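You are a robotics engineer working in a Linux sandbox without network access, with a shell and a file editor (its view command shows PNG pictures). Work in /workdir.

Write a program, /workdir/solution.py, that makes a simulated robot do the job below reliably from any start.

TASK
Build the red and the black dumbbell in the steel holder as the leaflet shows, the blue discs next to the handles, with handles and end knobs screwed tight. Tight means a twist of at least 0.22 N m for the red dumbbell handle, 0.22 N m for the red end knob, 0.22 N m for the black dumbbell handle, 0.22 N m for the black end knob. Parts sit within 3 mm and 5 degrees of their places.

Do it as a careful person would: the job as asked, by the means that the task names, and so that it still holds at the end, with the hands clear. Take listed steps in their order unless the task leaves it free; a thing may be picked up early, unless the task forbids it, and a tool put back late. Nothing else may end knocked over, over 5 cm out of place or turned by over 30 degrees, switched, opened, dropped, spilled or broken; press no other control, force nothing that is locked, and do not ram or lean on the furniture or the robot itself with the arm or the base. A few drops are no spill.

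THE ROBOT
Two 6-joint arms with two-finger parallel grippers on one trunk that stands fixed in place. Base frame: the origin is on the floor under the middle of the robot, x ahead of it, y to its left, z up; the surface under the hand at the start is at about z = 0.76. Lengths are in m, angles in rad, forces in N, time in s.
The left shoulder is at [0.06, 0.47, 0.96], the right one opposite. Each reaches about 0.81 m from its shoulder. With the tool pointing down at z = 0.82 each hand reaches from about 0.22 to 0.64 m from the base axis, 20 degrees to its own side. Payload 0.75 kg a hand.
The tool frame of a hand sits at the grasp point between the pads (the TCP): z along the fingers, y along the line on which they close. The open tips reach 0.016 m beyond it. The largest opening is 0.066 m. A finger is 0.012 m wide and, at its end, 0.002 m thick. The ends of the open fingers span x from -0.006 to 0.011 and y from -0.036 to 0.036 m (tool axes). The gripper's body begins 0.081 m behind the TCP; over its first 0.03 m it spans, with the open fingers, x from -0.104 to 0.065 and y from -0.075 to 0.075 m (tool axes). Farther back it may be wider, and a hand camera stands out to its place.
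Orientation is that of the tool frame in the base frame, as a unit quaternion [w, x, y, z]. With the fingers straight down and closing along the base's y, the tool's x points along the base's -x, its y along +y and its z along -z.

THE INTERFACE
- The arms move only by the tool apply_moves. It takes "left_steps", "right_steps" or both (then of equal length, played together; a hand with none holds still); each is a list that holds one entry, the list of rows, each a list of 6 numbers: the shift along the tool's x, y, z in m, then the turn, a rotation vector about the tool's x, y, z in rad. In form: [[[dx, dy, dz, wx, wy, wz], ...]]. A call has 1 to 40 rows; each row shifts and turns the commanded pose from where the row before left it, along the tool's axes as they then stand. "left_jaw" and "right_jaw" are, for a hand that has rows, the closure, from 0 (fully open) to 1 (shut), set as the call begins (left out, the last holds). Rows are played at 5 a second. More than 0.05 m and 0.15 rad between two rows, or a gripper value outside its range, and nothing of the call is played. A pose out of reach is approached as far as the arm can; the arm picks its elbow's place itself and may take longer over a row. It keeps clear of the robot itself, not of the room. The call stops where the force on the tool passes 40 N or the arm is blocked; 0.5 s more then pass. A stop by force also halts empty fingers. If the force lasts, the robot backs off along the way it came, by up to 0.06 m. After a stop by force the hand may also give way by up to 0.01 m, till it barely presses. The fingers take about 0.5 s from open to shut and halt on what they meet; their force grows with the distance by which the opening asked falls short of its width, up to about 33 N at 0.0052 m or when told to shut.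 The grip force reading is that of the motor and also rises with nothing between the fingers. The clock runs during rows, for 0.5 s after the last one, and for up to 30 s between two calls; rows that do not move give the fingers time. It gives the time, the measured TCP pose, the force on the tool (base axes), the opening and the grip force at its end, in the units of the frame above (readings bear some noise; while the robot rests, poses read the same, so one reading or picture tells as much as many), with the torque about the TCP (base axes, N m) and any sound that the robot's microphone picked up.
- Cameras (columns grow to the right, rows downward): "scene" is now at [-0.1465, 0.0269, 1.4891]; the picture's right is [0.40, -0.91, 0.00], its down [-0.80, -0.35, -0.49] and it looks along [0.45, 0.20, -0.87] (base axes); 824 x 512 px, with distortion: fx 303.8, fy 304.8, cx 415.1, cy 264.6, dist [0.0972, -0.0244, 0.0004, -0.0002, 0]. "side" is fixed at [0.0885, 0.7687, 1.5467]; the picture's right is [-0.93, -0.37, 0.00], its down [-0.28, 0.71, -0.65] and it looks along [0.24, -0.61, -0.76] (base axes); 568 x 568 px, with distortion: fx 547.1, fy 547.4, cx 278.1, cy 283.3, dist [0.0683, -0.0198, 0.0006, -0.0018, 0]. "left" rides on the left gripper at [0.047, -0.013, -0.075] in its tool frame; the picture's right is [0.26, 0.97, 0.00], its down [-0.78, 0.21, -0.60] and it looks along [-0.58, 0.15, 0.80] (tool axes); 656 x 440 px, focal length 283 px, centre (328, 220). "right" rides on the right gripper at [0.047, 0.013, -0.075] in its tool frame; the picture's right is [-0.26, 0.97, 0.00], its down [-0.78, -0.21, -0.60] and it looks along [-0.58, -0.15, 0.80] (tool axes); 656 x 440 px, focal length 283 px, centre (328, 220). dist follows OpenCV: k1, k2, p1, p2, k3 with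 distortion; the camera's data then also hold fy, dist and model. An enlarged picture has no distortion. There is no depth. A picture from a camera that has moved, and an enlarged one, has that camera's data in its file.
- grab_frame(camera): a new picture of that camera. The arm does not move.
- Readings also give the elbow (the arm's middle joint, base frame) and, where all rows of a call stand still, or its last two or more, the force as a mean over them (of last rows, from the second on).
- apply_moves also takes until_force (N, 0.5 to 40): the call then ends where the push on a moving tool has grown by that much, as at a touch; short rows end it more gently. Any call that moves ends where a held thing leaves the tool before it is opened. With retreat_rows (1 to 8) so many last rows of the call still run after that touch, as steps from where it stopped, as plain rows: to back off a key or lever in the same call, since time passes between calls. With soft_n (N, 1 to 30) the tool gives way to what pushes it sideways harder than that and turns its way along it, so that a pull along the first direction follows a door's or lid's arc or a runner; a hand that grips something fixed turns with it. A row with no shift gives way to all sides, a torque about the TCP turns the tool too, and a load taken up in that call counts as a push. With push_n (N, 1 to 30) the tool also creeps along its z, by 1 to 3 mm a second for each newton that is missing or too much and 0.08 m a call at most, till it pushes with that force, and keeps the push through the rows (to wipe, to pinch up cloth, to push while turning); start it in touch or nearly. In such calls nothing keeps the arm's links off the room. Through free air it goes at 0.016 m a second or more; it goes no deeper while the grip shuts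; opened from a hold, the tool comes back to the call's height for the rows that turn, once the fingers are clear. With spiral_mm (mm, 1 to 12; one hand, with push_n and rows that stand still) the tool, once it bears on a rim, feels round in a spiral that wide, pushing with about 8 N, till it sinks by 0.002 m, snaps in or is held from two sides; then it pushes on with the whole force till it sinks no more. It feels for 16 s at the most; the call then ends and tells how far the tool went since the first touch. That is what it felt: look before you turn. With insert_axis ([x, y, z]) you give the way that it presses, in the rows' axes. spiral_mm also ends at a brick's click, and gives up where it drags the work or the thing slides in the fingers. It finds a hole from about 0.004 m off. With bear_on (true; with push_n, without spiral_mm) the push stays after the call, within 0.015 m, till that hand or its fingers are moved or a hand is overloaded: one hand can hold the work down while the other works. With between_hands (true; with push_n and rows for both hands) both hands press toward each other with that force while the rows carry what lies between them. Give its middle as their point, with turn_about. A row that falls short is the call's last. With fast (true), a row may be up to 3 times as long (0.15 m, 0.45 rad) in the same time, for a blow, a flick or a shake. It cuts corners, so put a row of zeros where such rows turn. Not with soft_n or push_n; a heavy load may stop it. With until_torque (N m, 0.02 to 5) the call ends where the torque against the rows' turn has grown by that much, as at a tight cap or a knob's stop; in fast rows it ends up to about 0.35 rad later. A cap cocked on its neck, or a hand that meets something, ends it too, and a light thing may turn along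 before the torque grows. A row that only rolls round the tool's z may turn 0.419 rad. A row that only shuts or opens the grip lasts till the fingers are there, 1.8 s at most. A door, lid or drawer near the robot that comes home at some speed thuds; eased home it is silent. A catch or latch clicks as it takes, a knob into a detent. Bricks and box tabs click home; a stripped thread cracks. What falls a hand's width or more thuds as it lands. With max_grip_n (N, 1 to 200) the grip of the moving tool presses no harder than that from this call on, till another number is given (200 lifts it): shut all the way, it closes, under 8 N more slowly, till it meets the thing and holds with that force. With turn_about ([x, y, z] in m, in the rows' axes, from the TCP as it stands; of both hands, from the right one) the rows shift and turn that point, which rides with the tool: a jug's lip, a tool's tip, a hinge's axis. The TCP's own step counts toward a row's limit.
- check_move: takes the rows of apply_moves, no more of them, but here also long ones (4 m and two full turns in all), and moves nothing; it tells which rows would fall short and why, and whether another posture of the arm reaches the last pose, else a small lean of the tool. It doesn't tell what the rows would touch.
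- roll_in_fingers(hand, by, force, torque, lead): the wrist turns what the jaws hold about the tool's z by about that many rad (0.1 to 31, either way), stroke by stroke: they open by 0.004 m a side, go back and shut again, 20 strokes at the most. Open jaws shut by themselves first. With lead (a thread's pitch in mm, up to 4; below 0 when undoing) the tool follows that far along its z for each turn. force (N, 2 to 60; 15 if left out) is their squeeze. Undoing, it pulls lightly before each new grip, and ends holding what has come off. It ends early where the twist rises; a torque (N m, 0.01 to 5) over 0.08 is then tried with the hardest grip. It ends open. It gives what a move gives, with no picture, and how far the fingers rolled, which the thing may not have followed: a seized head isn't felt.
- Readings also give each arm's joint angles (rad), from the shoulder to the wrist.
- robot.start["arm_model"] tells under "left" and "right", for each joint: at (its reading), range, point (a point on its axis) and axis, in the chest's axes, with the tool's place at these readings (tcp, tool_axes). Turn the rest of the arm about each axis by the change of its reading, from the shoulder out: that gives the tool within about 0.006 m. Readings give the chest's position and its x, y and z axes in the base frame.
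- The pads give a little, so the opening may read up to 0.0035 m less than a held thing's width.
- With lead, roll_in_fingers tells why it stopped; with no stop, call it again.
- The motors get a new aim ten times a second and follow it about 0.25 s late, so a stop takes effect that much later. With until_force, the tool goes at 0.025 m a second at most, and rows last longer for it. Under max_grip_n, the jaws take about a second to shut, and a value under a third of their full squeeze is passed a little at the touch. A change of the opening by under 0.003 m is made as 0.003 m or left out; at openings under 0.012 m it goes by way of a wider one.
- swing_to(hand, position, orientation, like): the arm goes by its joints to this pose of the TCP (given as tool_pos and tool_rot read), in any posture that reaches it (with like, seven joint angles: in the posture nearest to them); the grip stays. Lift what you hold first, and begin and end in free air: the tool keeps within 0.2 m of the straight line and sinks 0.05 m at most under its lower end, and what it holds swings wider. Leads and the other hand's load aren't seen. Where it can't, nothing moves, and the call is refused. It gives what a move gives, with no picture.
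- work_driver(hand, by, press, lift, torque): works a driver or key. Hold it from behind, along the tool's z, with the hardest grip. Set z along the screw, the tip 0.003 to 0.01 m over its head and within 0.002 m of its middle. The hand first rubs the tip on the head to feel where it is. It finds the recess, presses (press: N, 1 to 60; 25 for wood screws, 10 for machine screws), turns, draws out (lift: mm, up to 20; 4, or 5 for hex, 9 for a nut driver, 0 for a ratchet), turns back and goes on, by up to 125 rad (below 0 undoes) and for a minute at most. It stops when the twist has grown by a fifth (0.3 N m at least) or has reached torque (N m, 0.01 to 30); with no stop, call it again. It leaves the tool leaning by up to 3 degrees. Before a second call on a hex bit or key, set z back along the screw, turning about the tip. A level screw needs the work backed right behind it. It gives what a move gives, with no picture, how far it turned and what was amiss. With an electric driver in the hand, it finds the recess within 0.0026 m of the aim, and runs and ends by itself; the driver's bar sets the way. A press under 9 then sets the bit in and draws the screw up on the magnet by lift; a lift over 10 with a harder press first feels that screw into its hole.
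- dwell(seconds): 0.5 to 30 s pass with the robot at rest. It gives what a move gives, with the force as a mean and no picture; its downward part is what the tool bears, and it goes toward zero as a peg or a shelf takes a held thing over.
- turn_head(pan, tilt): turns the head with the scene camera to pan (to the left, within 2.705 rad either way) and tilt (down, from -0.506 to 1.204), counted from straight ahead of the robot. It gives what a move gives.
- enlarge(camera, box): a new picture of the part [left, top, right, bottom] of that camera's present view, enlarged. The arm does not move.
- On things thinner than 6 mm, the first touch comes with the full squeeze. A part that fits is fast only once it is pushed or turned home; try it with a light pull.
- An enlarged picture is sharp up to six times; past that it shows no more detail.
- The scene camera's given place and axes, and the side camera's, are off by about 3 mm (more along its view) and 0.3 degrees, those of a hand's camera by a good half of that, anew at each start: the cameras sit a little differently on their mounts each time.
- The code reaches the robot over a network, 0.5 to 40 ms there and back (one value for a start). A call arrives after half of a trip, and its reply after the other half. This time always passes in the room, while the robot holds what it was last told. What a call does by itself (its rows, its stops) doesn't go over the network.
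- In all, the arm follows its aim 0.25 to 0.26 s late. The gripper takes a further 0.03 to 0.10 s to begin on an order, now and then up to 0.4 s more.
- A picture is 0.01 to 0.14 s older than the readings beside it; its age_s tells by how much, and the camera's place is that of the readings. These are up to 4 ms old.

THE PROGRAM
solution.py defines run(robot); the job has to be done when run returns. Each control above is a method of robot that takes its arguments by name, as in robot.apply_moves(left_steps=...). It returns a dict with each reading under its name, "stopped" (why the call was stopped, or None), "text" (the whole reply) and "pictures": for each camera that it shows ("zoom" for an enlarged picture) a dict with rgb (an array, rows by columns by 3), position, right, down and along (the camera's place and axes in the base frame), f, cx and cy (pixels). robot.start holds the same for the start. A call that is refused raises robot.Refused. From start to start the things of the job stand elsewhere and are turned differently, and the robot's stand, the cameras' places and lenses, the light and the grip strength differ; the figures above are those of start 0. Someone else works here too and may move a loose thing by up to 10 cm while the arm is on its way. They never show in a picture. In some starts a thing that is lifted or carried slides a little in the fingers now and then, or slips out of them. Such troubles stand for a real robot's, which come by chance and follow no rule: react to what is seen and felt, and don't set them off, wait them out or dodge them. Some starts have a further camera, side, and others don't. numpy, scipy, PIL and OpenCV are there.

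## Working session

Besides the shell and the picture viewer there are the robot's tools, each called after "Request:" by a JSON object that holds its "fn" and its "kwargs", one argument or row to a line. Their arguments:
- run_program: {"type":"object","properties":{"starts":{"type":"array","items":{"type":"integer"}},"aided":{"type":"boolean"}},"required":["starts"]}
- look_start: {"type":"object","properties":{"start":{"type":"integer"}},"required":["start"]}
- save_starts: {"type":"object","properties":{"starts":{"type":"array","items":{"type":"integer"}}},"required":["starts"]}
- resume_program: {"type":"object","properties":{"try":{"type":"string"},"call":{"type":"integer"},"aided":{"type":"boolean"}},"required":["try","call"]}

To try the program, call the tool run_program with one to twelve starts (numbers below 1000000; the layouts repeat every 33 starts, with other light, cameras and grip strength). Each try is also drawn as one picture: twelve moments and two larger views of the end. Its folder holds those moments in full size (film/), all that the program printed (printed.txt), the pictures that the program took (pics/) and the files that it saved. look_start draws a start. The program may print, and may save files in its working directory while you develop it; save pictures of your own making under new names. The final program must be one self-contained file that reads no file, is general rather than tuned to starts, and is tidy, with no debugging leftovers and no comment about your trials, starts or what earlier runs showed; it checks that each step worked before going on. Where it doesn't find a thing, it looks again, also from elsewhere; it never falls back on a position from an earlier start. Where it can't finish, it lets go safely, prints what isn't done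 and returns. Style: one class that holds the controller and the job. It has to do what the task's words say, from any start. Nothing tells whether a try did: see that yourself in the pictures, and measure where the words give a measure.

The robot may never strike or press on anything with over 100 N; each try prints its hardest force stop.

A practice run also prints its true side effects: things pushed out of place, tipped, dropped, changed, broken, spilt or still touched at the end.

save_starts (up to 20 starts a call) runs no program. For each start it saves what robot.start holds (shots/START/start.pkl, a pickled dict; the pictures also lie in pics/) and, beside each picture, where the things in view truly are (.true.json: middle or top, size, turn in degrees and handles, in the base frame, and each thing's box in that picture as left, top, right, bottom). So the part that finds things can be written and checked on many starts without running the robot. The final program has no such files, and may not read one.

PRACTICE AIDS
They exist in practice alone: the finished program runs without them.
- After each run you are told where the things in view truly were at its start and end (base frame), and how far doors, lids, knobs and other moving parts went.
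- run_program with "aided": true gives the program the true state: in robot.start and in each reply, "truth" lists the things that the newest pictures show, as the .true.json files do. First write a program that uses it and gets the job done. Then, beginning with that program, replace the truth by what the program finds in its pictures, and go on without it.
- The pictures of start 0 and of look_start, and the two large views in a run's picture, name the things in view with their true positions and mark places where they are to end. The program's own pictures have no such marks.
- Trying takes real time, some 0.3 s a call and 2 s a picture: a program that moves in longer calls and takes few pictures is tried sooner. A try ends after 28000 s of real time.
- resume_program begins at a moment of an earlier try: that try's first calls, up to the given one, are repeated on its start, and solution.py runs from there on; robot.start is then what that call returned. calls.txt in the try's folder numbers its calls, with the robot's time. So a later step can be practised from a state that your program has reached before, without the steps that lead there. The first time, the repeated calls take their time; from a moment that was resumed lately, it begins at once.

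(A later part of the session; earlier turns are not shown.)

Request:
{"fn": "run_program", "kwargs": {
  "starts": [1,5,11,13,17,24,25,26,28,29,31,12],
  "aided": true
}}

```text
start 1: the program ran to its end; ended at 2194 s after 885 calls; force stops 0; side effects: none; picture: runs/030_start1/film.png
truly, at the start (base frame, m): steel dumbbell holder middle [0.352, 0.156, 0.77], turned 150.0 degrees; red dumbbell end middle [0.445, 0.435, 0.809], turned -90.0 degrees; small weight disc middle [0.285, 0.523, 0.771], turned -90.0 degrees; middle weight disc middle [0.365, -0.115, 0.773], turned -90.0 degrees; large weight disc middle [0.365, 0.347, 0.774], turned -90.0 degrees; large weight disc middle [0.285, -0.027, 0.774], turned -90.0 degrees; middle weight disc middle [0.285, -0.203, 0.773], turned -90.0 degrees; small weight disc middle [0.285, 0.435, 0.771], turned -90.0 degrees; black dumbbell end middle [0.445, -0.115, 0.809], turned -90.0 degrees; small weight disc middle [0.365, -0.203, 0.771], turned -90.0 degrees; middle weight disc middle [0.365, 0.435, 0.773], turned -90.0 degrees; large weight disc middle [0.285, 0.347, 0.774], turned -90.0 degrees; large weight disc middle [0.285, -0.115, 0.774], turned -90.0 degrees; middle weight disc middle [0.365, 0.523, 0.773], turned -90.0 degrees; small weight disc middle [0.365, -0.027, 0.771], turned -90.0 degrees; red dumbbell handle middle [0.445, 0.523, 0.86], turned -90.0 degrees
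truly, at the end (base frame, m): steel dumbbell holder middle [0.352, 0.156, 0.77], turned 149.0 degrees; red dumbbell end middle [0.303, 0.186, 0.817], turned -33.0 degrees; small weight disc middle [0.302, 0.186, 0.801], turned -156.0 degrees; middle weight disc middle [0.402, 0.127, 1.0], turned -124.0 degrees; large weight disc middle [0.302, 0.186, 0.837], turned -120.0 degrees; large weight disc middle [0.402, 0.127, 0.981], turned -71.0 degrees; middle weight disc middle [0.402, 0.127, 0.818], turned -60.0 degrees; small weight disc middle [0.302, 0.186, 1.016], turned -130.0 degrees; black dumbbell end middle [0.402, 0.127, 0.817], turned -93.0 degrees; small weight disc middle [0.402, 0.127, 1.016], turned -116.0 degrees; middle weight disc middle [0.302, 0.186, 0.818], turned -106.0 degrees; large weight disc middle [0.302, 0.186, 0.981], turned -110.0 degrees; large weight disc middle [0.403, 0.127, 0.837], turned -72.0 degrees; middle weight disc middle [0.302, 0.186, 1.0], turned -150.0 degrees; small weight disc middle [0.402, 0.127, 0.801], turned -94.0 degrees; red dumbbell handle middle [0.303, 0.186, 0.943], turned -163.0 degrees
11  0.72]
    locate red knob True 0.90 moved [ 0.35 -0.13 -0.05] err None tilt 0 None p 125
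#765 t=1822 17 black knob
   pick right black knob lean 8 roll 10 cost 0.6
    locate black knob True 0.85 moved [ 2.19 -3.71 -0.23] err None tilt 0 None p 126
     align 1 [ 0.27  0.25 -1.8 ] [-0.16  0.   -0.01]
     plumb -21 lag 0.8 [0.61 0.53]
     plumb 35 lag -7.9 [-1.22 -1.09]
    gap 0.0416
    hold True 0.86 [ 4.44 -0.19 19.3 ] d [-0.2  -0.2   0.03] [0.17 0.   0.  ] err None tilt 0.8 None p 127
    hold True 0.86 [ 4.41 -0.2  19.33] d [-0.03 -0.01  0.03] [ 0.02 -0.06  0.  ] err None tilt 0.8 None p 128
     align 1 [ 1.31  0.06 -1.83] [-0.18  0.03 -0.13]
     plumb -11 lag 2.4 [-0.36  1.32]
     plumb 39 lag -8.9 [-1.29 -1.26]
   set_down black knob [321.63 -29.07 764.  ]
   pick left black knob lean 0 roll 47 cost 0.4
    locate black knob True 0.76 moved [ 0.01 -1.47 -0.53] err None tilt 0 None p 129
     align 4 [ 0.39 -0.97  0.64] [-0.3  -0.13  0.18]
     plumb -24 lag 4.7 [ 0.99 -1.83]
     plumb -8 lag 5.0 [ 0.05 -0.27]
     plumb 37 lag -4.4 [-1.69  2.42]
    gap 0.0416
    hold True 0.88 [ 3.12 -0.02 19.51] d [-0.19 -0.13  0.09] [ 0.11 -0.05 -0.  ] err None tilt 0.9 None p 130
    tip 0.77 [-0.03  0.66  0.  ] p 131
    hold True 0.88 [ 3.11 -0.03 19.5 ] d [-0.01 -0.   -0.02] [ 0.05 -0.01  0.  ] err None tilt 5.7 None p 132
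     align 4 [0.09 0.09 0.38] [-0.1   0.01 -0.11]
     plumb -12 lag 4.2 [-0.3   0.39]
     plumb 38 lag 1.7 [-0.64  1.45]
    locate black knob True 0.89 moved [-0.27  0.52  0.15] err None tilt 0 None p 133
     align 1 [-0.31  0.01  1.78] [ 0.1  -0.11 -0.14]
     align 1 [-0.24 -0.43 -2.01] [ 0.04 -0.1   0.48]
     align 2 [ 0.08 -0.45 -1.45] [-0.14  0.25 -0.15]
     align 1 [ 0.87 -0.22 -0.12] [ 0.08 -0.21 -0.22]
     align 1 [-0.48  0.42 -1.14] [ 0.01 -0.11  0.23]
     align 4 [-0.05 -0.07  0.89] [-0.1   0.12  0.23]
     align 1 [0.22 0.42 0.88] [-0.   -0.11  0.32]
     align 4 [-0.29  0.17 -2.39] [-0.14  0.1  -0.18]
   >> 873 ['stopped in row 26 (left hand): the torque grew by the amount asked; the commanded pose is now the measured one']
     align 2 [-0.48 -0.78 -2.5 ] [0.28 0.02 0.96]
   >> 879 ['stopped in row 6 (left hand): the torque grew by the amount asked; the commanded pose is now the measured one']
     plumb 48 lag 0.4 [-0.19  1.4 ]
    locate black knob True 0.90 moved [-0.46  0.9  -1.05] err None tilt 0 None p 134
Both dumbbells are built, with handles and knobs tight.
   let_go 883 p 135
END 885 cpu 72 [9, 9]

start 5: the program ran to its end; ended at 2192 s after 872 calls; force stops 0; side effects: none; picture: runs/030_start5/film.png
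truly, at the start (base frame, m): steel dumbbell holder middle [0.328, -0.144, 0.77], turned -81.0 degrees; red dumbbell end middle [0.445, 0.135, 0.809], turned -90.0 degrees; small weight disc middle [0.285, 0.223, 0.771], turned -90.0 degrees; middle weight disc middle [0.365, -0.415, 0.773], turned -90.0 degrees; large weight disc middle [0.365, 0.047, 0.774], turned -90.0 degrees; large weight disc middle [0.285, -0.327, 0.774], turned -90.0 degrees; middle weight disc middle [0.285, -0.503, 0.773], turned -90.0 degrees; small weight disc middle [0.285, 0.135, 0.771], turned -90.0 degrees; black dumbbell end middle [0.445, -0.415, 0.809], turned -90.0 degrees; small weight disc middle [0.365, -0.503, 0.771], turned -90.0 degrees; middle weight disc middle [0.365, 0.135, 0.773], turned -90.0 degrees; large weight disc middle [0.285, 0.047, 0.774], turned -90.0 degrees; large weight disc middle [0.285, -0.415, 0.774], turned -90.0 degrees; middle weight disc middle [0.365, 0.223, 0.773], turned -90.0 degrees; small weight disc middle [0.365, -0.327, 0.771], turned -90.0 degrees; red dumbbell handle middle [0.445, 0.223, 0.86], turned -90.0 degrees
truly, at the end (base frame, m): steel dumbbell holder middle [0.328, -0.144, 0.77], turned -81.0 degrees; red dumbbell end middle [0.319, -0.087, 0.817], turned 36.0 degrees; small weight disc middle [0.319, -0.086, 0.801], turned -142.0 degrees; middle weight disc middle [0.336, -0.201, 1.0], turned -57.0 degrees; large weight disc middle [0.319, -0.087, 0.837], turned -82.0 degrees; large weight disc middle [0.336, -0.201, 0.981], turned -50.0 degrees; middle weight disc middle [0.337, -0.202, 0.818], turned -40.0 degrees; small weight disc middle [0.319, -0.087, 1.016], turned -100.0 degrees; black dumbbell end middle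 [0.337, -0.201, 0.817], turned -144.0 degrees; small weight disc middle [0.337, -0.201, 1.016], turned -40.0 degrees; middle weight disc middle [0.319, -0.086, 0.818], turned -110.0 degrees; large weight disc middle [0.32, -0.087, 0.981], turned -101.0 degrees; large weight disc middle [0.337, -0.202, 0.837], turned -63.0 degrees; middle weight disc middle [0.319, -0.087, 1.0], turned -25.0 degrees; small weight disc middle [0.336, -0.201, 0.801], turned -74.0 degrees; red dumbbell handle middle [0.319, -0.087, 0.943], turned -144.0 degrees
align 1 [-0.01  0.16  0.09] [-0.08  0.19 -0.05]
     align 1 [ 0.28 -0.59 -0.17] [ 0.13 -0.13  0.51]
     align 1 [-0.21  0.51 -0.73] [-0.25 -0.08 -0.19]
     align 1 [ 0.09 -0.16  0.66] [ 0.23 -0.1   0.34]
     align 1 [-0.4   0.28 -0.87] [-0.07  0.19 -0.12]
     align 1 [-0.01 -0.52  0.04] [-0.23 -0.09  0.27]
     align 3 [-0.8   0.34 -1.44] [ 0.07  0.11 -0.02]
   >> 765 ['stopped in row 26 (right hand): the torque grew by the amount asked; the commanded pose is now the measured one']
     align 3 [-0.4  -0.33 -2.16] [-0.01  0.3   0.25]
   >> 772 ['stopped in row 4 (right hand): the torque grew by the amount asked; the commanded pose is now the measured one']
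     plumb 48 lag 0.4 [-0.69 -0.56]
    locate red knob True 0.87 moved [-0.15  0.12  0.19] err None tilt 0 None p 123
#776 t=1888 17 black knob
   pick right black knob lean 0 roll -21 cost 0.0
    locate black knob True 0.85 moved [-0.34 -1.01  0.46] err None tilt 0 None p 124
     align 3 [-0.44 -0.22 -0.76] [ 0.01 -0.   -0.04]
     plumb -22 lag 0.8 [-0.6  -0.84]
     plumb 36 lag -3.9 [-0.55  0.48]
    gap 0.0414
    hold True 0.88 [-0.35  0.16 19.01] d [-0.5   0.14  0.18] [ 0.08 -0.14  0.  ] err None tilt 0.6 None p 125
    tip 0.79 [-0.09  0.49  0.  ] p 126
    hold True 0.84 [-0.36  0.19 19.01] d [-0.01  0.03 -0.  ] [-0.05 -0.04 -0.  ] err None tilt 0.7 None p 127
     align 4 [-0.36 -0.54 -0.33] [0.01 0.05 0.32]
     plumb -12 lag 4.1 [1.05 0.09]
     plumb 38 lag -1.7 [-2.27 -0.4 ]
    locate black knob True 0.89 moved [-0.24  0.25  0.4 ] err None tilt 0 None p 128
     align 2 [-0.76 -0.16 -0.31] [ 0.13 -0.06 -0.02]
     align 1 [ 0.03 -0.29  2.26] [-0.13 -0.2   0.09]
     align 1 [-0.32  0.19 -1.22] [ 0.19  0.07 -0.  ]
     align 1 [ 0.67 -0.43  0.89] [-0.01 -0.19 -0.03]
     align 4 [0.19 1.2  0.11] [0.18 0.18 0.06]
     align 1 [-0.63 -0.1   0.8 ] [-0.13 -0.2   0.19]
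     align 1 [-0.   -0.85 -0.32] [ 0.09 -0.07  0.18]
     align 1 [-0.4   0.54  0.34] [-0.15  0.02  0.37]
   >> 861 ['stopped in row 26 (right hand): the torque grew by the amount asked; the commanded pose is now the measured one']
     align 1 [ 0.31  0.26 -1.4 ] [-0.15 -0.13  1.  ]
   >> 866 ['stopped in row 4 (right hand): the torque grew by the amount asked; the commanded pose is now the measured one']
     plumb 47 lag -0.9 [-1.23 -1.11]
    locate black knob True 0.80 moved [-0.27  0.35  0.32] err None tilt 0 None p 129
Both dumbbells are built, with handles and knobs tight.
   let_go 870 p 130
END 872 cpu 66 [9, 9]

start 11: the program ran to its end; ended at 2218 s after 870 calls; force stops 0; side effects: none; picture: runs/030_start11/film.png
truly, at the start (base frame, m): steel dumbbell holder middle [0.328, -0.139, 0.77], turned 86.0 degrees; red dumbbell end middle [0.445, 0.135, 0.809], turned -90.0 degrees; small weight disc middle [0.285, 0.223, 0.771], turned -90.0 degrees; middle weight disc middle [0.365, -0.415, 0.773], turned -90.0 degrees; large weight disc middle [0.365, 0.047, 0.774], turned -90.0 degrees; large weight disc middle [0.285, -0.327, 0.774], turned -90.0 degrees; middle weight disc middle [0.285, -0.503, 0.773], turned -90.0 degrees; small weight disc middle [0.285, 0.135, 0.771], turned -90.0 degrees; black dumbbell end middle [0.445, -0.415, 0.809], turned -90.0 degrees; small weight disc middle [0.365, -0.503, 0.771], turned -90.0 degrees; middle weight disc middle [0.365, 0.135, 0.773], turned -90.0 degrees; large weight disc middle [0.285, 0.047, 0.774], turned -90.0 degrees; large weight disc middle [0.285, -0.415, 0.774], turned -90.0 degrees; middle weight disc middle [0.365, 0.223, 0.773], turned -90.0 degrees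; small weight disc middle [0.365, -0.327, 0.771], turned -90.0 degrees; red dumbbell handle middle [0.445, 0.223, 0.86], turned -90.0 degrees
truly, at the end (base frame, m): steel dumbbell holder middle [0.328, -0.139, 0.77], turned 86.0 degrees; red dumbbell end middle [0.331, -0.081, 0.817], turned 23.0 degrees; small weight disc middle [0.331, -0.081, 0.801], turned -153.0 degrees; middle weight disc middle [0.324, -0.196, 1.0], turned -58.0 degrees; large weight disc middle [0.331, -0.082, 0.837], turned -82.0 degrees; large weight disc middle [0.324, -0.197, 0.981], turned -51.0 degrees; middle weight disc middle [0.324, -0.197, 0.818], turned -38.0 degrees; small weight disc middle [0.331, -0.082, 1.016], turned -106.0 degrees; black dumbbell end middle [0.324, -0.197, 0.817], turned -156.0 degrees; small weight disc middle [0.324, -0.197, 1.016], turned -40.0 degrees; middle weight disc middle [0.331, -0.081, 0.818], turned -123.0 degrees; large weight disc middle [0.331, -0.082, 0.981], turned -102.0 degrees; large weight disc middle [0.324, -0.197, 0.837], turned -61.0 degrees; middle weight disc middle [0.332, -0.081, 1.0], turned -13.0 degrees; small weight disc middle [0.324, -0.197, 0.801], turned -71.0 degrees; red dumbbell handle middle [0.331, -0.081, 0.943], turned -143.0 degrees
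04]
     align 4 [ 0.19 -0.   -1.88] [ 0.1  -0.08  0.33]
     align 3 [-0.22  0.51 -1.85] [-0.14 -0.02 -0.21]
     align 7 [ 0.8  -0.81 -0.99] [-0.15 -0.03 -0.13]
     align 1 [ 0.28  0.2  -2.27] [-0.43  0.12  0.19]
     align 5 [ 0.69  0.29 -0.89] [-0.    0.24  0.23]
     align 2 [-0.02  0.39  0.42] [ 0.14 -0.18 -0.18]
     align 1 [ 0.49 -0.32 -0.07] [0.   0.25 0.08]
   >> 756 ['stopped in row 26 (right hand): the torque grew by the amount asked; the commanded pose is now the measured one']
     align 3 [ 0.38  0.49 -1.78] [-0.11 -0.02  0.49]
   >> 763 ['stopped in row 5 (right hand): the torque grew by the amount asked; the commanded pose is now the measured one']
     plumb 47 lag -0.3 [-1.05 -1.  ]
    locate red knob True 0.81 moved [-0.27  0.63 -0.26] err None tilt 0 None p 117
#767 t=1888 17 black knob
   pick right black knob lean 0 roll -21 cost 0.0
    locate black knob True 0.85 moved [-0.18 -1.53 -0.4 ] err None tilt 0 None p 118
     align 2 [-0.43  0.37  0.61] [-0.08 -0.06  0.29]
     plumb -24 lag -0.5 [-0.43 -0.12]
     plumb 35 lag -4.3 [-2.07 -0.21]
    gap 0.0415
    hold True 0.88 [ 0.88 -0.37 18.32] d [ 0.74 -0.36 -0.05] [0.09 0.05 0.  ] err None tilt 0.8 None p 119
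    tip 0.80 [ 0.58 -0.2   0.  ] p 120
    hold True 0.89 [ 0.85 -0.36 18.36] d [-0.02  0.01  0.04] [-0.02 -0.06 -0.  ] err None tilt 0.8 None p 121
     align 6 [0.42 0.41 1.55] [ 0.24 -0.11 -0.03]
     plumb -14 lag 4.1 [0.68 0.4 ]
     plumb 43 lag -2.0 [-0.44 -0.66]
    locate black knob True 0.91 moved [ 0.67  0.01 -0.27] err None tilt 0 None p 122
     align 2 [-0.03 -0.01  0.89] [-0.   -0.35  0.08]
     align 1 [-0.34 -0.32 -2.26] [-0.23  0.25 -0.03]
     align 3 [-0.53  0.27 -0.99] [ 0.21  0.34 -0.46]
     align 1 [0.15 0.09 1.11] [-0.13 -0.32  0.39]
     align 3 [0.16 0.58 0.66] [ 0.17 -0.02 -0.09]
     align 1 [-0.25 -0.32 -1.  ] [-0.08  0.04  0.07]
     align 1 [-0.74  0.17  1.65] [0.12 0.2  0.26]
     align 2 [0.35 0.48 0.96] [ 0.1  -0.28  0.36]
   >> 854 ['stopped in row 26 (right hand): the torque grew by the amount asked; the commanded pose is now the measured one']
     align 6 [ 0.35  0.18 -2.95] [-0.34  0.22  0.23]
   >> 864 ['stopped in row 12 (right hand): the torque grew by the amount asked; the commanded pose is now the measured one']
     plumb 48 lag -0.1 [-1.01 -0.97]
    locate black knob True 0.82 moved [ 0.36  0.13 -0.3 ] err None tilt 0 None p 123
Both dumbbells are built, with handles and knobs tight.
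   let_go 868 p 124
END 870 cpu 68 [9, 9]

start 13: the program ran to its end; ended at 992 s after 474 calls; force stops 0; side effects: none; picture: runs/030_start13/film.png
truly, at the start (base frame, m): steel dumbbell holder middle [0.381, 0.216, 0.77], turned -75.0 degrees; red dumbbell end middle [0.495, 0.485, 0.809], turned -90.0 degrees; small weight disc middle [0.335, 0.573, 0.771], turned -90.0 degrees; middle weight disc middle [0.415, -0.065, 0.773], turned -90.0 degrees; large weight disc middle [0.415, 0.397, 0.774], turned -90.0 degrees; large weight disc middle [0.335, 0.023, 0.774], turned -90.0 degrees; middle weight disc middle [0.335, -0.153, 0.773], turned -90.0 degrees; small weight disc middle [0.335, 0.485, 0.771], turned -90.0 degrees; black dumbbell end middle [0.495, -0.065, 0.809], turned -90.0 degrees; small weight disc middle [0.415, -0.153, 0.771], turned -90.0 degrees; middle weight disc middle [0.415, 0.485, 0.773], turned -90.0 degrees; large weight disc middle [0.335, 0.397, 0.774], turned -90.0 degrees; large weight disc middle [0.335, -0.065, 0.774], turned -90.0 degrees; middle weight disc middle [0.415, 0.573, 0.773], turned -90.0 degrees; small weight disc middle [0.415, 0.023, 0.771], turned -90.0 degrees; red dumbbell handle middle [0.495, 0.573, 0.86], turned -90.0 degrees
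truly, at the end (base frame, m): steel dumbbell holder middle [0.381, 0.216, 0.77], turned -75.0 degrees; red dumbbell end middle [0.366, 0.273, 0.817], turned -15.0 degrees; small weight disc middle [0.365, 0.273, 0.801], turned -142.0 degrees; middle weight disc middle [0.415, -0.065, 0.773], turned -90.0 degrees; large weight disc middle [0.415, 0.397, 0.774], turned -90.0 degrees; large weight disc middle [0.335, 0.023, 0.774], turned -84.0 degrees; middle weight disc middle [0.395, 0.16, 0.818], turned 87.0 degrees; small weight disc middle [0.335, 0.485, 0.771], turned -90.0 degrees; black dumbbell end middle [0.396, 0.16, 0.817], turned -15.0 degrees; small weight disc middle [0.415, -0.153, 0.771], turned -90.0 degrees; middle weight disc middle [0.366, 0.273, 0.818], turned -95.0 degrees; large weight disc middle [0.335, 0.396, 0.774], turned -90.0 degrees; large weight disc middle [0.335, -0.065, 0.774], turned -90.0 degrees; middle weight disc middle [0.415, 0.573, 0.773], turned -90.0 degrees; small weight disc middle [0.396, 0.16, 0.801], turned -93.0 degrees; red dumbbell handle middle [0.495, 0.573, 0.86], turned -90.0 degrees
0.89]
   pick left green disc of the black dumbbell lean -0 roll -99 cost 0.3
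    locate green disc of the black dumbbell True 0.94 moved [ 0.38 -0.23 -0.64] err [ 4.51 -4.91 -0.71] tilt 27 27 p 104
     align 1 [-0.55  0.26  0.41] [-0.05 -0.1  -0.14]
     plumb -20 lag 0.8 [0.34 0.09]
     plumb 40 lag -0.1 [-0.61 -1.25]
    gap 0.0528
    hold True 0.93 [ 6.01 -0.11 17.66] d [ 0.3  -0.07  0.15] [ 0.15  0.09 -0.  ] err [ 4.32 -4.8  -0.29] tilt 26.6 26 p 105
    hold True 0.95 [ 6.01 -0.1  17.67] d [0.   0.01 0.  ] [0.01 0.03 0.  ] err [ 4.89 -2.56  0.05] tilt 0.6 1 p 106
     align 1 [-0.76  0.02 -1.45] [ 0.27  0.19 -0.32]
     plumb -12 lag 0.9 [-0.61 -0.54]
     plumb 34 lag -2.6 [-0.51 -4.21]
   set_down green disc of the black dumbbell [298.52 674.89 760.  ]
    inspect green disc of the black dumbbell True 0.95 moved [ 0.08 -1.48 -0.66] err [ 4.6  -3.59 -0.91] tilt 0 0 p 107
   pick left green disc of the black dumbbell lean 0 roll 0 cost 0.0
    locate green disc of the black dumbbell True 0.89 moved [-0.43  0.3  -0.36] err [ 4.17 -3.29 -1.27] tilt 0 0 p 108
     align 1 [ 0.12 -0.42 -0.93] [-0.11  0.12  0.21]
     plumb -19 lag -1.5 [0.07 0.33]
     plumb 35 lag -2.1 [ 0.06 -0.43]
    gap 0.0524
    hold True 0.90 [ 1.2  -0.02 16.65] d [-0.3  -0.03  0.27] [ 0.26 -0.08  0.  ] err [ 4.56 -3.76 -0.56] tilt 0.4 0 p 109
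    tip 0.28 None p 110
    tip 0.33 None p 111
    tip 0.40 [-9.37 12.36  0.  ] p 112
    tip 0.77 [3.46 4.1  0.  ] p 113
    hold True 0.91 [ 1.19 -0.06 16.63] d [-0.01 -0.04 -0.02] [ 0.   -0.03  0.  ] err [ 2.86 -5.71 -1.06] tilt 1.9 2 p 114
     align 2 [-0.08 -0.32  0.46] [-0.06 -0.13  0.15]
     plumb -12 lag 7.2 [ 0.08 -1.19]
     plumb -10 lag 9.9 [ 1.26 -0.59]
     plumb -13 lag 1.9 [-1.29  1.32]
     plumb -12 lag 2.3 [0.1  0.11]
     plumb -12 lag 1.4 [-0.01 -0.09]
     plumb -11 lag 1.3 [-0.2   0.13]
     plumb -11 lag 1.9 [-0.02 -0.03]
     plumb 37 lag -7.1 [-1.33  0.68]
    locate green disc of the black dumbbell True 0.90 moved [-5.81 16.3  -1.48] err [ 2.51 -5.34 -0.23] tilt 0 0 p 115
    locate green disc of the black dumbbell True 0.91 moved [-6.11 16.26 -1.65] err [ 2.21 -5.38 -0.4 ] tilt 0 0 p 116
Trouble: the green disc of the black dumbbell is not on its seat.
Giving up: the green disc of the black dumbbell is not on its seat.
Not done on the red dumbbell: blue, handle, blue, green, yellow, knob
Not done on the black dumbbell: green, blue, handle, blue, green, yellow, knob
   let_go 472 p 117
END 474 cpu 86 [3, 2]

start 17: the program ran to its end; ended at 2134 s after 890 calls; force stops 0; side effects: none; picture: runs/030_start17/film.png
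truly, at the start (base frame, m): steel dumbbell holder middle [0.401, 0.21, 0.77], turned -166.0 degrees; red dumbbell end middle [0.493, 0.47, 0.809], turned -90.0 degrees; small weight disc middle [0.333, 0.557, 0.771], turned -90.0 degrees; middle weight disc middle [0.415, -0.065, 0.773], turned -90.0 degrees; large weight disc middle [0.414, 0.382, 0.774], turned -90.0 degrees; large weight disc middle [0.335, 0.023, 0.774], turned -90.0 degrees; middle weight disc middle [0.335, -0.153, 0.773], turned -90.0 degrees; small weight disc middle [0.333, 0.469, 0.771], turned -90.0 degrees; black dumbbell end middle [0.495, -0.065, 0.809], turned -90.0 degrees; small weight disc middle [0.415, -0.153, 0.771], turned -90.0 degrees; middle weight disc middle [0.413, 0.47, 0.773], turned -90.0 degrees; large weight disc middle [0.334, 0.381, 0.774], turned -90.0 degrees; large weight disc middle [0.335, -0.065, 0.774], turned -90.0 degrees; middle weight disc middle [0.413, 0.558, 0.773], turned -90.0 degrees; small weight disc middle [0.415, 0.023, 0.771], turned -90.0 degrees; red dumbbell handle middle [0.493, 0.558, 0.86], turned -90.0 degrees
truly, at the end (base frame, m): steel dumbbell holder middle [0.401, 0.21, 0.77], turned -166.0 degrees; red dumbbell end middle [0.457, 0.224, 0.817], turned -49.0 degrees; small weight disc middle [0.457, 0.225, 0.801], turned -141.0 degrees; middle weight disc middle [0.344, 0.196, 1.0], turned -80.0 degrees; large weight disc middle [0.456, 0.224, 0.837], turned -110.0 degrees; large weight disc middle [0.344, 0.196, 0.981], turned -77.0 degrees; middle weight disc middle [0.344, 0.197, 0.818], turned -66.0 degrees; small weight disc middle [0.456, 0.225, 1.016], turned -121.0 degrees; black dumbbell end middle [0.344,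 0.196, 0.817], turned 12.0 degrees; small weight disc middle [0.344, 0.196, 1.016], turned -57.0 degrees; middle weight disc middle [0.457, 0.224, 0.818], turned -94.0 degrees; large weight disc middle [0.457, 0.224, 0.981], turned -104.0 degrees; large weight disc middle [0.344, 0.196, 0.837], turned -71.0 degrees; middle weight disc middle [0.457, 0.224, 1.0], turned -135.0 degrees; small weight disc middle [0.345, 0.196, 0.801], turned -99.0 degrees; red dumbbell handle middle [0.457, 0.224, 0.943], turned -150.0 degrees
] err None tilt 0 None p 123
#776 t=1814 17 black knob
   pick right black knob lean 20 roll 11 cost 2.6
    locate black knob True 0.87 moved [-0.73 -1.07  0.59] err None tilt 0 None p 124
     align 1 [-0.64 -0.21  1.02] [0.09 0.15 0.21]
     plumb -24 lag 2.3 [1.22 0.66]
     plumb -5 lag 3.0 [0.09 0.  ]
     plumb 35 lag -5.0 [-0.75 -0.37]
    gap 0.0414
    hold True 0.88 [ 5.92 -0.29 17.85] d [-0.05 -0.26 -0.14] [-0.03 -0.36  0.  ] err None tilt 0.2 None p 125
    hold True 0.91 [ 5.92 -0.28 17.86] d [0.   0.01 0.01] [-0.01  0.    0.  ] err None tilt 1.0 None p 126
     align 1 [ 0.83 -0.17 -0.52] [ 0.26  0.04 -0.49]
     plumb -12 lag 1.3 [-0.29 -1.98]
     plumb 38 lag -9.0 [-1.5 -3.2]
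   set_down black knob [344.54 -18.01 764.  ]
   pick left black knob lean 0 roll -18 cost 0.0
    locate black knob True 0.80 moved [ 0.24  0.57 -0.44] err None tilt 0 None p 127
     align 5 [-0.88  0.19 -1.74] [0.1  0.14 0.16]
     plumb -21 lag 6.6 [ 1.54 -1.83]
     plumb -10 lag 6.0 [-0.31  0.2 ]
     plumb -9 lag 6.5 [ 0.09 -0.  ]
     plumb 35 lag -2.5 [-1.29  2.35]
    gap 0.0414
    hold True 0.91 [ 3.29  0.29 19.04] d [-0.01  0.28 -0.14] [-0.06  0.05 -0.  ] err None tilt 0.9 None p 128
    tip 0.69 [0.14 0.09 0.  ] p 129
    hold True 0.87 [ 3.3   0.3  19.03] d [ 0.01  0.01 -0.01] [ 0.02 -0.    0.  ] err None tilt 1.1 None p 130
     align 3 [-0.39  0.18  1.26] [-0.16 -0.11  0.05]
     plumb -13 lag 4.6 [ 0.42 -0.22]
     plumb 44 lag -2.3 [-0.51  0.67]
    locate black knob True 0.83 moved [ 0.08 -0.06  0.62] err None tilt 0 None p 131
     align 1 [0.02 0.03 0.52] [-0.46 -0.33 -0.38]
     align 1 [-0.47  0.23  2.06] [ 0.14 -0.29  0.51]
     align 1 [ 0.81 -0.17 -0.63] [-0.13  0.32  0.29]
     align 1 [-0.16  0.32  0.57] [ 0.27 -0.1   0.3 ]
     align 1 [-0.57 -0.28 -0.49] [-0.14 -0.09 -0.21]
     align 1 [1.03 0.12 0.37] [ 0.02 -0.06  0.18]
     align 1 [-1.06  0.02  0.03] [-0.14 -0.09  0.14]
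     align 1 [ 0.64  0.11 -0.21] [0.08 0.03 0.3 ]
   >> 879 ['stopped in row 27 (left hand): the torque grew by the amount asked; the commanded pose is now the measured one']
     align 1 [-0.26 -0.59 -2.14] [-0.23  0.09  0.6 ]
   >> 884 ['stopped in row 5 (left hand): the torque grew by the amount asked; the commanded pose is now the measured one']
     plumb 48 lag -0.6 [-0.22  0.16]
    locate black knob True 0.89 moved [ 0.17 -0.12  0.52] err None tilt 0 None p 132
Both dumbbells are built, with handles and knobs tight.
   let_go 888 p 133
END 890 cpu 69 [9, 9]

start 24: the program ran to its end; ended at 1015 s after 520 calls; force stops 0; side effects: none; picture: runs/030_start24/film.png
truly, at the start (base frame, m): steel dumbbell holder middle [0.378, 0.146, 0.77], turned -27.0 degrees; red dumbbell end middle [0.445, 0.451, 0.809], turned -87.0 degrees; small weight disc middle [0.281, 0.531, 0.771], turned -87.0 degrees; middle weight disc middle [0.365, -0.115, 0.773], turned -90.0 degrees; large weight disc middle [0.369, 0.359, 0.774], turned -87.0 degrees; large weight disc middle [0.285, -0.027, 0.774], turned -90.0 degrees; middle weight disc middle [0.285, -0.203, 0.773], turned -90.0 degrees; small weight disc middle [0.285, 0.443, 0.771], turned -87.0 degrees; black dumbbell end middle [0.447, -0.133, 0.809], turned 52.0 degrees; small weight disc middle [0.365, -0.203, 0.771], turned -90.0 degrees; middle weight disc middle [0.365, 0.447, 0.773], turned -87.0 degrees; large weight disc middle [0.289, 0.355, 0.774], turned -87.0 degrees; large weight disc middle [0.285, -0.115, 0.774], turned -90.0 degrees; middle weight disc middle [0.361, 0.535, 0.773], turned -87.0 degrees; small weight disc middle [0.365, -0.027, 0.771], turned -90.0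 degrees; red dumbbell handle middle [0.441, 0.539, 0.86], turned -87.0 degrees
truly, at the end (base frame, m): steel dumbbell holder middle [0.378, 0.146, 0.77], turned -27.0 degrees; red dumbbell end middle [0.296, 0.187, 0.812], turned -26.0 degrees; small weight disc middle [0.3, 0.073, 0.767], turned 145.0 degrees; middle weight disc middle [0.365, -0.115, 0.773], turned -90.0 degrees; large weight disc middle [0.369, 0.359, 0.774], turned -87.0 degrees; large weight disc middle [0.285, -0.027, 0.774], turned -90.0 degrees; middle weight disc middle [0.285, -0.203, 0.773], turned -90.0 degrees; small weight disc middle [0.285, 0.443, 0.771], turned -87.0 degrees; black dumbbell end middle [0.431, 0.121, 0.817], turned 34.0 degrees; small weight disc middle [0.365, -0.203, 0.771], turned -90.0 degrees; middle weight disc middle [0.365, 0.447, 0.773], turned -87.0 degrees; large weight disc middle [0.289, 0.355, 0.774], turned -87.0 degrees; large weight disc middle [0.285, -0.115, 0.774], turned -90.0 degrees; middle weight disc middle [0.361, 0.535, 0.773], turned -87.0 degrees; small weight disc middle [0.365, -0.027, 0.771], turned -90.0 degrees; red dumbbell handle middle [0.44, 0.539, 0.86], turned -87.0 degrees
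 ]
   review holder moved [0. 0. 0.] p 109
#460 t=915 2 red yellow
   pick left yellow disc of the red dumbbell lean 0 roll -15 cost 0.0
    locate yellow disc of the red dumbbell True 0.95 moved [ 0.03 -0.1  -0.82] err [ 0.37  2.48 -0.32] tilt 0 0 p 110
     align 2 [-0.44 -0.6  -0.91] [-0.12  0.02  0.03]
     plumb -16 lag 2.5 [ 0.9  -0.53]
     plumb -6 lag 2.3 [-0.15 -0.12]
     plumb 36 lag -3.5 [-0.82  1.1 ]
    gap 0.0476
    hold True 0.91 [ 2.26  0.17 16.67] d [-0.31  0.16  0.11] [ 0.26 -0.11 -0.  ] err [ 0.79  2.42 -1.12] tilt 0.5 0 p 111
    tip 0.30 None p 112
    tip 0.24 None p 113
    tip 0.25 None p 114
    tip 0.24 None p 115
Trouble: the top of the rod is not where it was.
   let_go 479 p 116
    hold True 0.89 [ 2.27  0.18 16.7 ] d [0.01 0.01 0.04] [-0.05  0.15 -0.  ] err [ 1.29  2.63 -1.15] tilt 1.0 1 p 116
    hold True 0.92 [ 2.29  0.19 16.67] d [ 0.01  0.01 -0.04] [ 0.01 -0.07  0.  ] err [ 1.38  1.68 -1.63] tilt 1.2 1 p 117
     align 1 [ 0.29 -1.57 -0.5 ] [-0.18 -0.41 -0.15]
     plumb -13 lag 0.3 [-0.32  0.  ]
     plumb 33 lag -5.4 [-1.88 -0.7 ]
   set_down yellow disc of the red dumbbell [425.24 248.45 760.  ]
   review holder moved [0. 0. 0.] p 118
#492 t=968 2 red yellow
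   pick left yellow disc of the red dumbbell lean 0 roll 0 cost 0.0
    locate yellow disc of the red dumbbell True 0.96 moved [-0.21 -0.07 -1.07] err [ 1.03  1.38 -0.57] tilt 0 0 p 119
     align 1 [-0.33 -0.6  -2.04] [0.06 0.02 0.19]
     plumb -15 lag 0.2 [ 0.53 -0.47]
     plumb 35 lag -3.3 [-1.01  0.78]
    gap 0.0476
    hold True 0.94 [ 2.24  0.15 18.26] d [0.04 0.14 0.13] [0.35 0.16 0.  ] err [ 0.64  1.71 -1.85] tilt 0.6 0 p 120
    tip 0.30 None p 121
    tip 0.21 None p 122
    tip 0.25 None p 123
    tip 0.25 None p 124
Trouble: the top of the rod is not where it was.
Giving up: the top of the rod is not where it was.
Not done on the red dumbbell: yellow, green, blue, handle, blue, green, yellow, knob
Not done on the black dumbbell: yellow, green, blue, handle, blue, green, yellow, knob
   let_go 509 p 125
    hold True 0.90 [ 2.21  0.14 18.3 ] d [-0.03 -0.01  0.04] [ 0.06 -0.01 -0.  ] err [ 0.86  2.34 -1.5 ] tilt 0.7 1 p 125
    hold True 0.90 [ 2.23  0.16 18.31] d [0.02 0.02 0.01] [-0.16  0.07  0.  ] err [ 0.62  1.78 -1.31] tilt 0.9 1 p 126
     align 1 [0.35 0.28 0.65] [-0.31 -0.2  -0.08]
     plumb -14 lag 0.1 [0.04 0.23]
     plumb 33 lag -7.7 [-0.64  1.62]
   set_down yellow disc of the red dumbbell [300.58  75.54 760.  ]
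END 520 cpu 79 [1, 1]

start 25: the program ran to its end; ended at 2455 s after 985 calls; force stops 0; side effects: none; picture: runs/030_start25/film.png
truly, at the start (base frame, m): steel dumbbell holder middle [0.41, -0.169, 0.77], turned 13.0 degrees; red dumbbell end middle [0.442, 0.166, 0.809], turned -90.0 degrees; small weight disc middle [0.282, 0.254, 0.771], turned -90.0 degrees; middle weight disc middle [0.366, -0.436, 0.773], turned -91.0 degrees; large weight disc middle [0.362, 0.078, 0.774], turned -90.0 degrees; large weight disc middle [0.288, -0.347, 0.774], turned -91.0 degrees; middle weight disc middle [0.284, -0.523, 0.773], turned -91.0 degrees; small weight disc middle [0.282, 0.166, 0.771], turned -90.0 degrees; black dumbbell end middle [0.446, -0.438, 0.809], turned -91.0 degrees; small weight disc middle [0.364, -0.524, 0.771], turned -91.0 degrees; middle weight disc middle [0.362, 0.166, 0.773], turned -90.0 degrees; large weight disc middle [0.282, 0.078, 0.774], turned -90.0 degrees; large weight disc middle [0.286, -0.435, 0.774], turned -91.0 degrees; middle weight disc middle [0.362, 0.254, 0.773], turned -90.0 degrees; small weight disc middle [0.368, -0.348, 0.771], turned -91.0 degrees; red dumbbell handle middle [0.442, 0.254, 0.86], turned -90.0 degrees
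truly, at the end (base frame, m): steel dumbbell holder middle [0.41, -0.169, 0.77], turned 12.0 degrees; red dumbbell end middle [0.466, -0.157, 0.817], turned -110.0 degrees; small weight disc middle [0.466, -0.157, 0.801], turned -173.0 degrees; middle weight disc middle [0.353, -0.182, 1.0], turned -54.0 degrees; large weight disc middle [0.467, -0.156, 0.837], turned -98.0 degrees; large weight disc middle [0.353, -0.182, 0.981], turned -76.0 degrees; middle weight disc middle [0.353, -0.182, 0.818], turned -52.0 degrees; small weight disc middle [0.466, -0.157, 1.016], turned -129.0 degrees; black dumbbell end middle [0.353, -0.182, 0.817], turned -170.0 degrees; small weight disc middle [0.353, -0.182, 1.016], turned -35.0 degrees; middle weight disc middle [0.466, -0.156, 0.818], turned -142.0 degrees; large weight disc middle [0.466, -0.157, 0.981], turned -119.0 degrees; large weight disc middle [0.353, -0.182, 0.837], turned -75.0 degrees; middle weight disc middle [0.466, -0.157, 1.0], turned -144.0 degrees; small weight disc middle [0.353, -0.182, 0.801], turned -71.0 degrees; red dumbbell handle middle [0.466, -0.157, 0.943], turned -166.0 degrees
  0.06]
     align 3 [ 0.6   0.   -1.97] [-0.3   0.04 -0.25]
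     align 1 [-0.68  0.31  1.77] [-0.05 -0.37 -0.05]
     align 1 [-0.43  0.11  0.13] [0.09 0.27 0.1 ]
     align 4 [ 0.19 -0.2  -0.13] [-0.23  0.12 -0.19]
     align 1 [-0.32  0.01  0.35] [ 0.37 -0.27  0.18]
     align 2 [ 0.38 -0.41 -2.08] [-0.15  0.06 -0.37]
     align 1 [ 0.38 -0.61  0.03] [-0.31  0.    0.13]
   >> 885 ['stopped in row 3 (right hand): the torque grew by the amount asked; the commanded pose is now the measured one']
     align 1 [ 0.85 -0.2  -0.94] [-0.34 -0.01  0.7 ]
   >> 890 ['stopped in row 3 (right hand): the torque grew by the amount asked; the commanded pose is now the measured one']
     plumb 47 lag 1.3 [ 0.71 -0.04]
    locate red knob True 0.86 moved [ 0.01  0.02 -0.91] err None tilt 0 None p 133
#894 t=2167 17 black knob
   pick right black knob lean 0 roll -19 cost 0.0
    locate black knob True 0.87 moved [ 0.85 -1.94 -1.45] err None tilt 0 None p 134
     align 2 [ 0.82  0.17 -0.34] [-0.03 -0.32  0.46]
     plumb -23 lag 0.3 [ 0.17 -0.15]
     plumb 35 lag -3.4 [-1.58 -1.44]
    gap 0.0415
    hold True 0.88 [ 2.09  0.34 18.92] d [-0.52  0.33 -0.32] [-0.07  0.21 -0.  ] err None tilt 0.8 None p 135
    tip 0.77 [-0.04 -0.07  0.  ] p 136
    hold True 0.86 [ 2.04  0.33 18.87] d [-0.05 -0.01 -0.05] [ 0.02 -0.15  0.  ] err None tilt 0.4 None p 137
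     align 4 [0.69 0.06 1.66] [0.   0.05 0.06]
     plumb -14 lag 3.5 [-0.8  -0.13]
     plumb 39 lag -2.2 [0.28 0.05]
    locate black knob True 0.90 moved [ 0.16 -0.06 -0.67] err None tilt 0 None p 138
     align 1 [0.31 0.24 2.01] [ 0.22 -0.32  0.05]
     align 1 [-0.48  0.02 -0.93] [-0.05 -0.06  0.38]
     align 1 [0.58 0.03 1.47] [ 0.29 -0.03  0.04]
     align 1 [-0.58  0.22 -0.22] [-0.07  0.05  0.42]
     align 1 [ 0.1  -0.09 -2.34] [-0.19  0.14 -0.03]
     align 2 [ 0.3  -0.09 -0.28] [-0.18  0.02 -0.02]
     align 1 [ 0.11 -0.19  0.74] [ 0.09 -0.29 -0.13]
     align 1 [ 0.58  0.31 -0.71] [0.05 0.07 0.42]
   >> 974 ['stopped in row 26 (right hand): the torque grew by the amount asked; the commanded pose is now the measured one']
     align 1 [0.19 0.11 0.14] [ 0.28 -0.22  0.72]
   >> 979 ['stopped in row 4 (right hand): the torque grew by the amount asked; the commanded pose is now the measured one']
     plumb 46 lag -0.5 [-0.81 -0.63]
    locate black knob True 0.85 moved [-0.88 -0.18 -0.62] err None tilt 0 None p 139
Both dumbbells are built, with handles and knobs tight.
   let_go 983 p 140
END 985 cpu 87 [9, 9]

start 26: the program ran to its end; ended at 2356 s after 966 calls; force stops 0; side effects: none; picture: runs/030_start26/film.png
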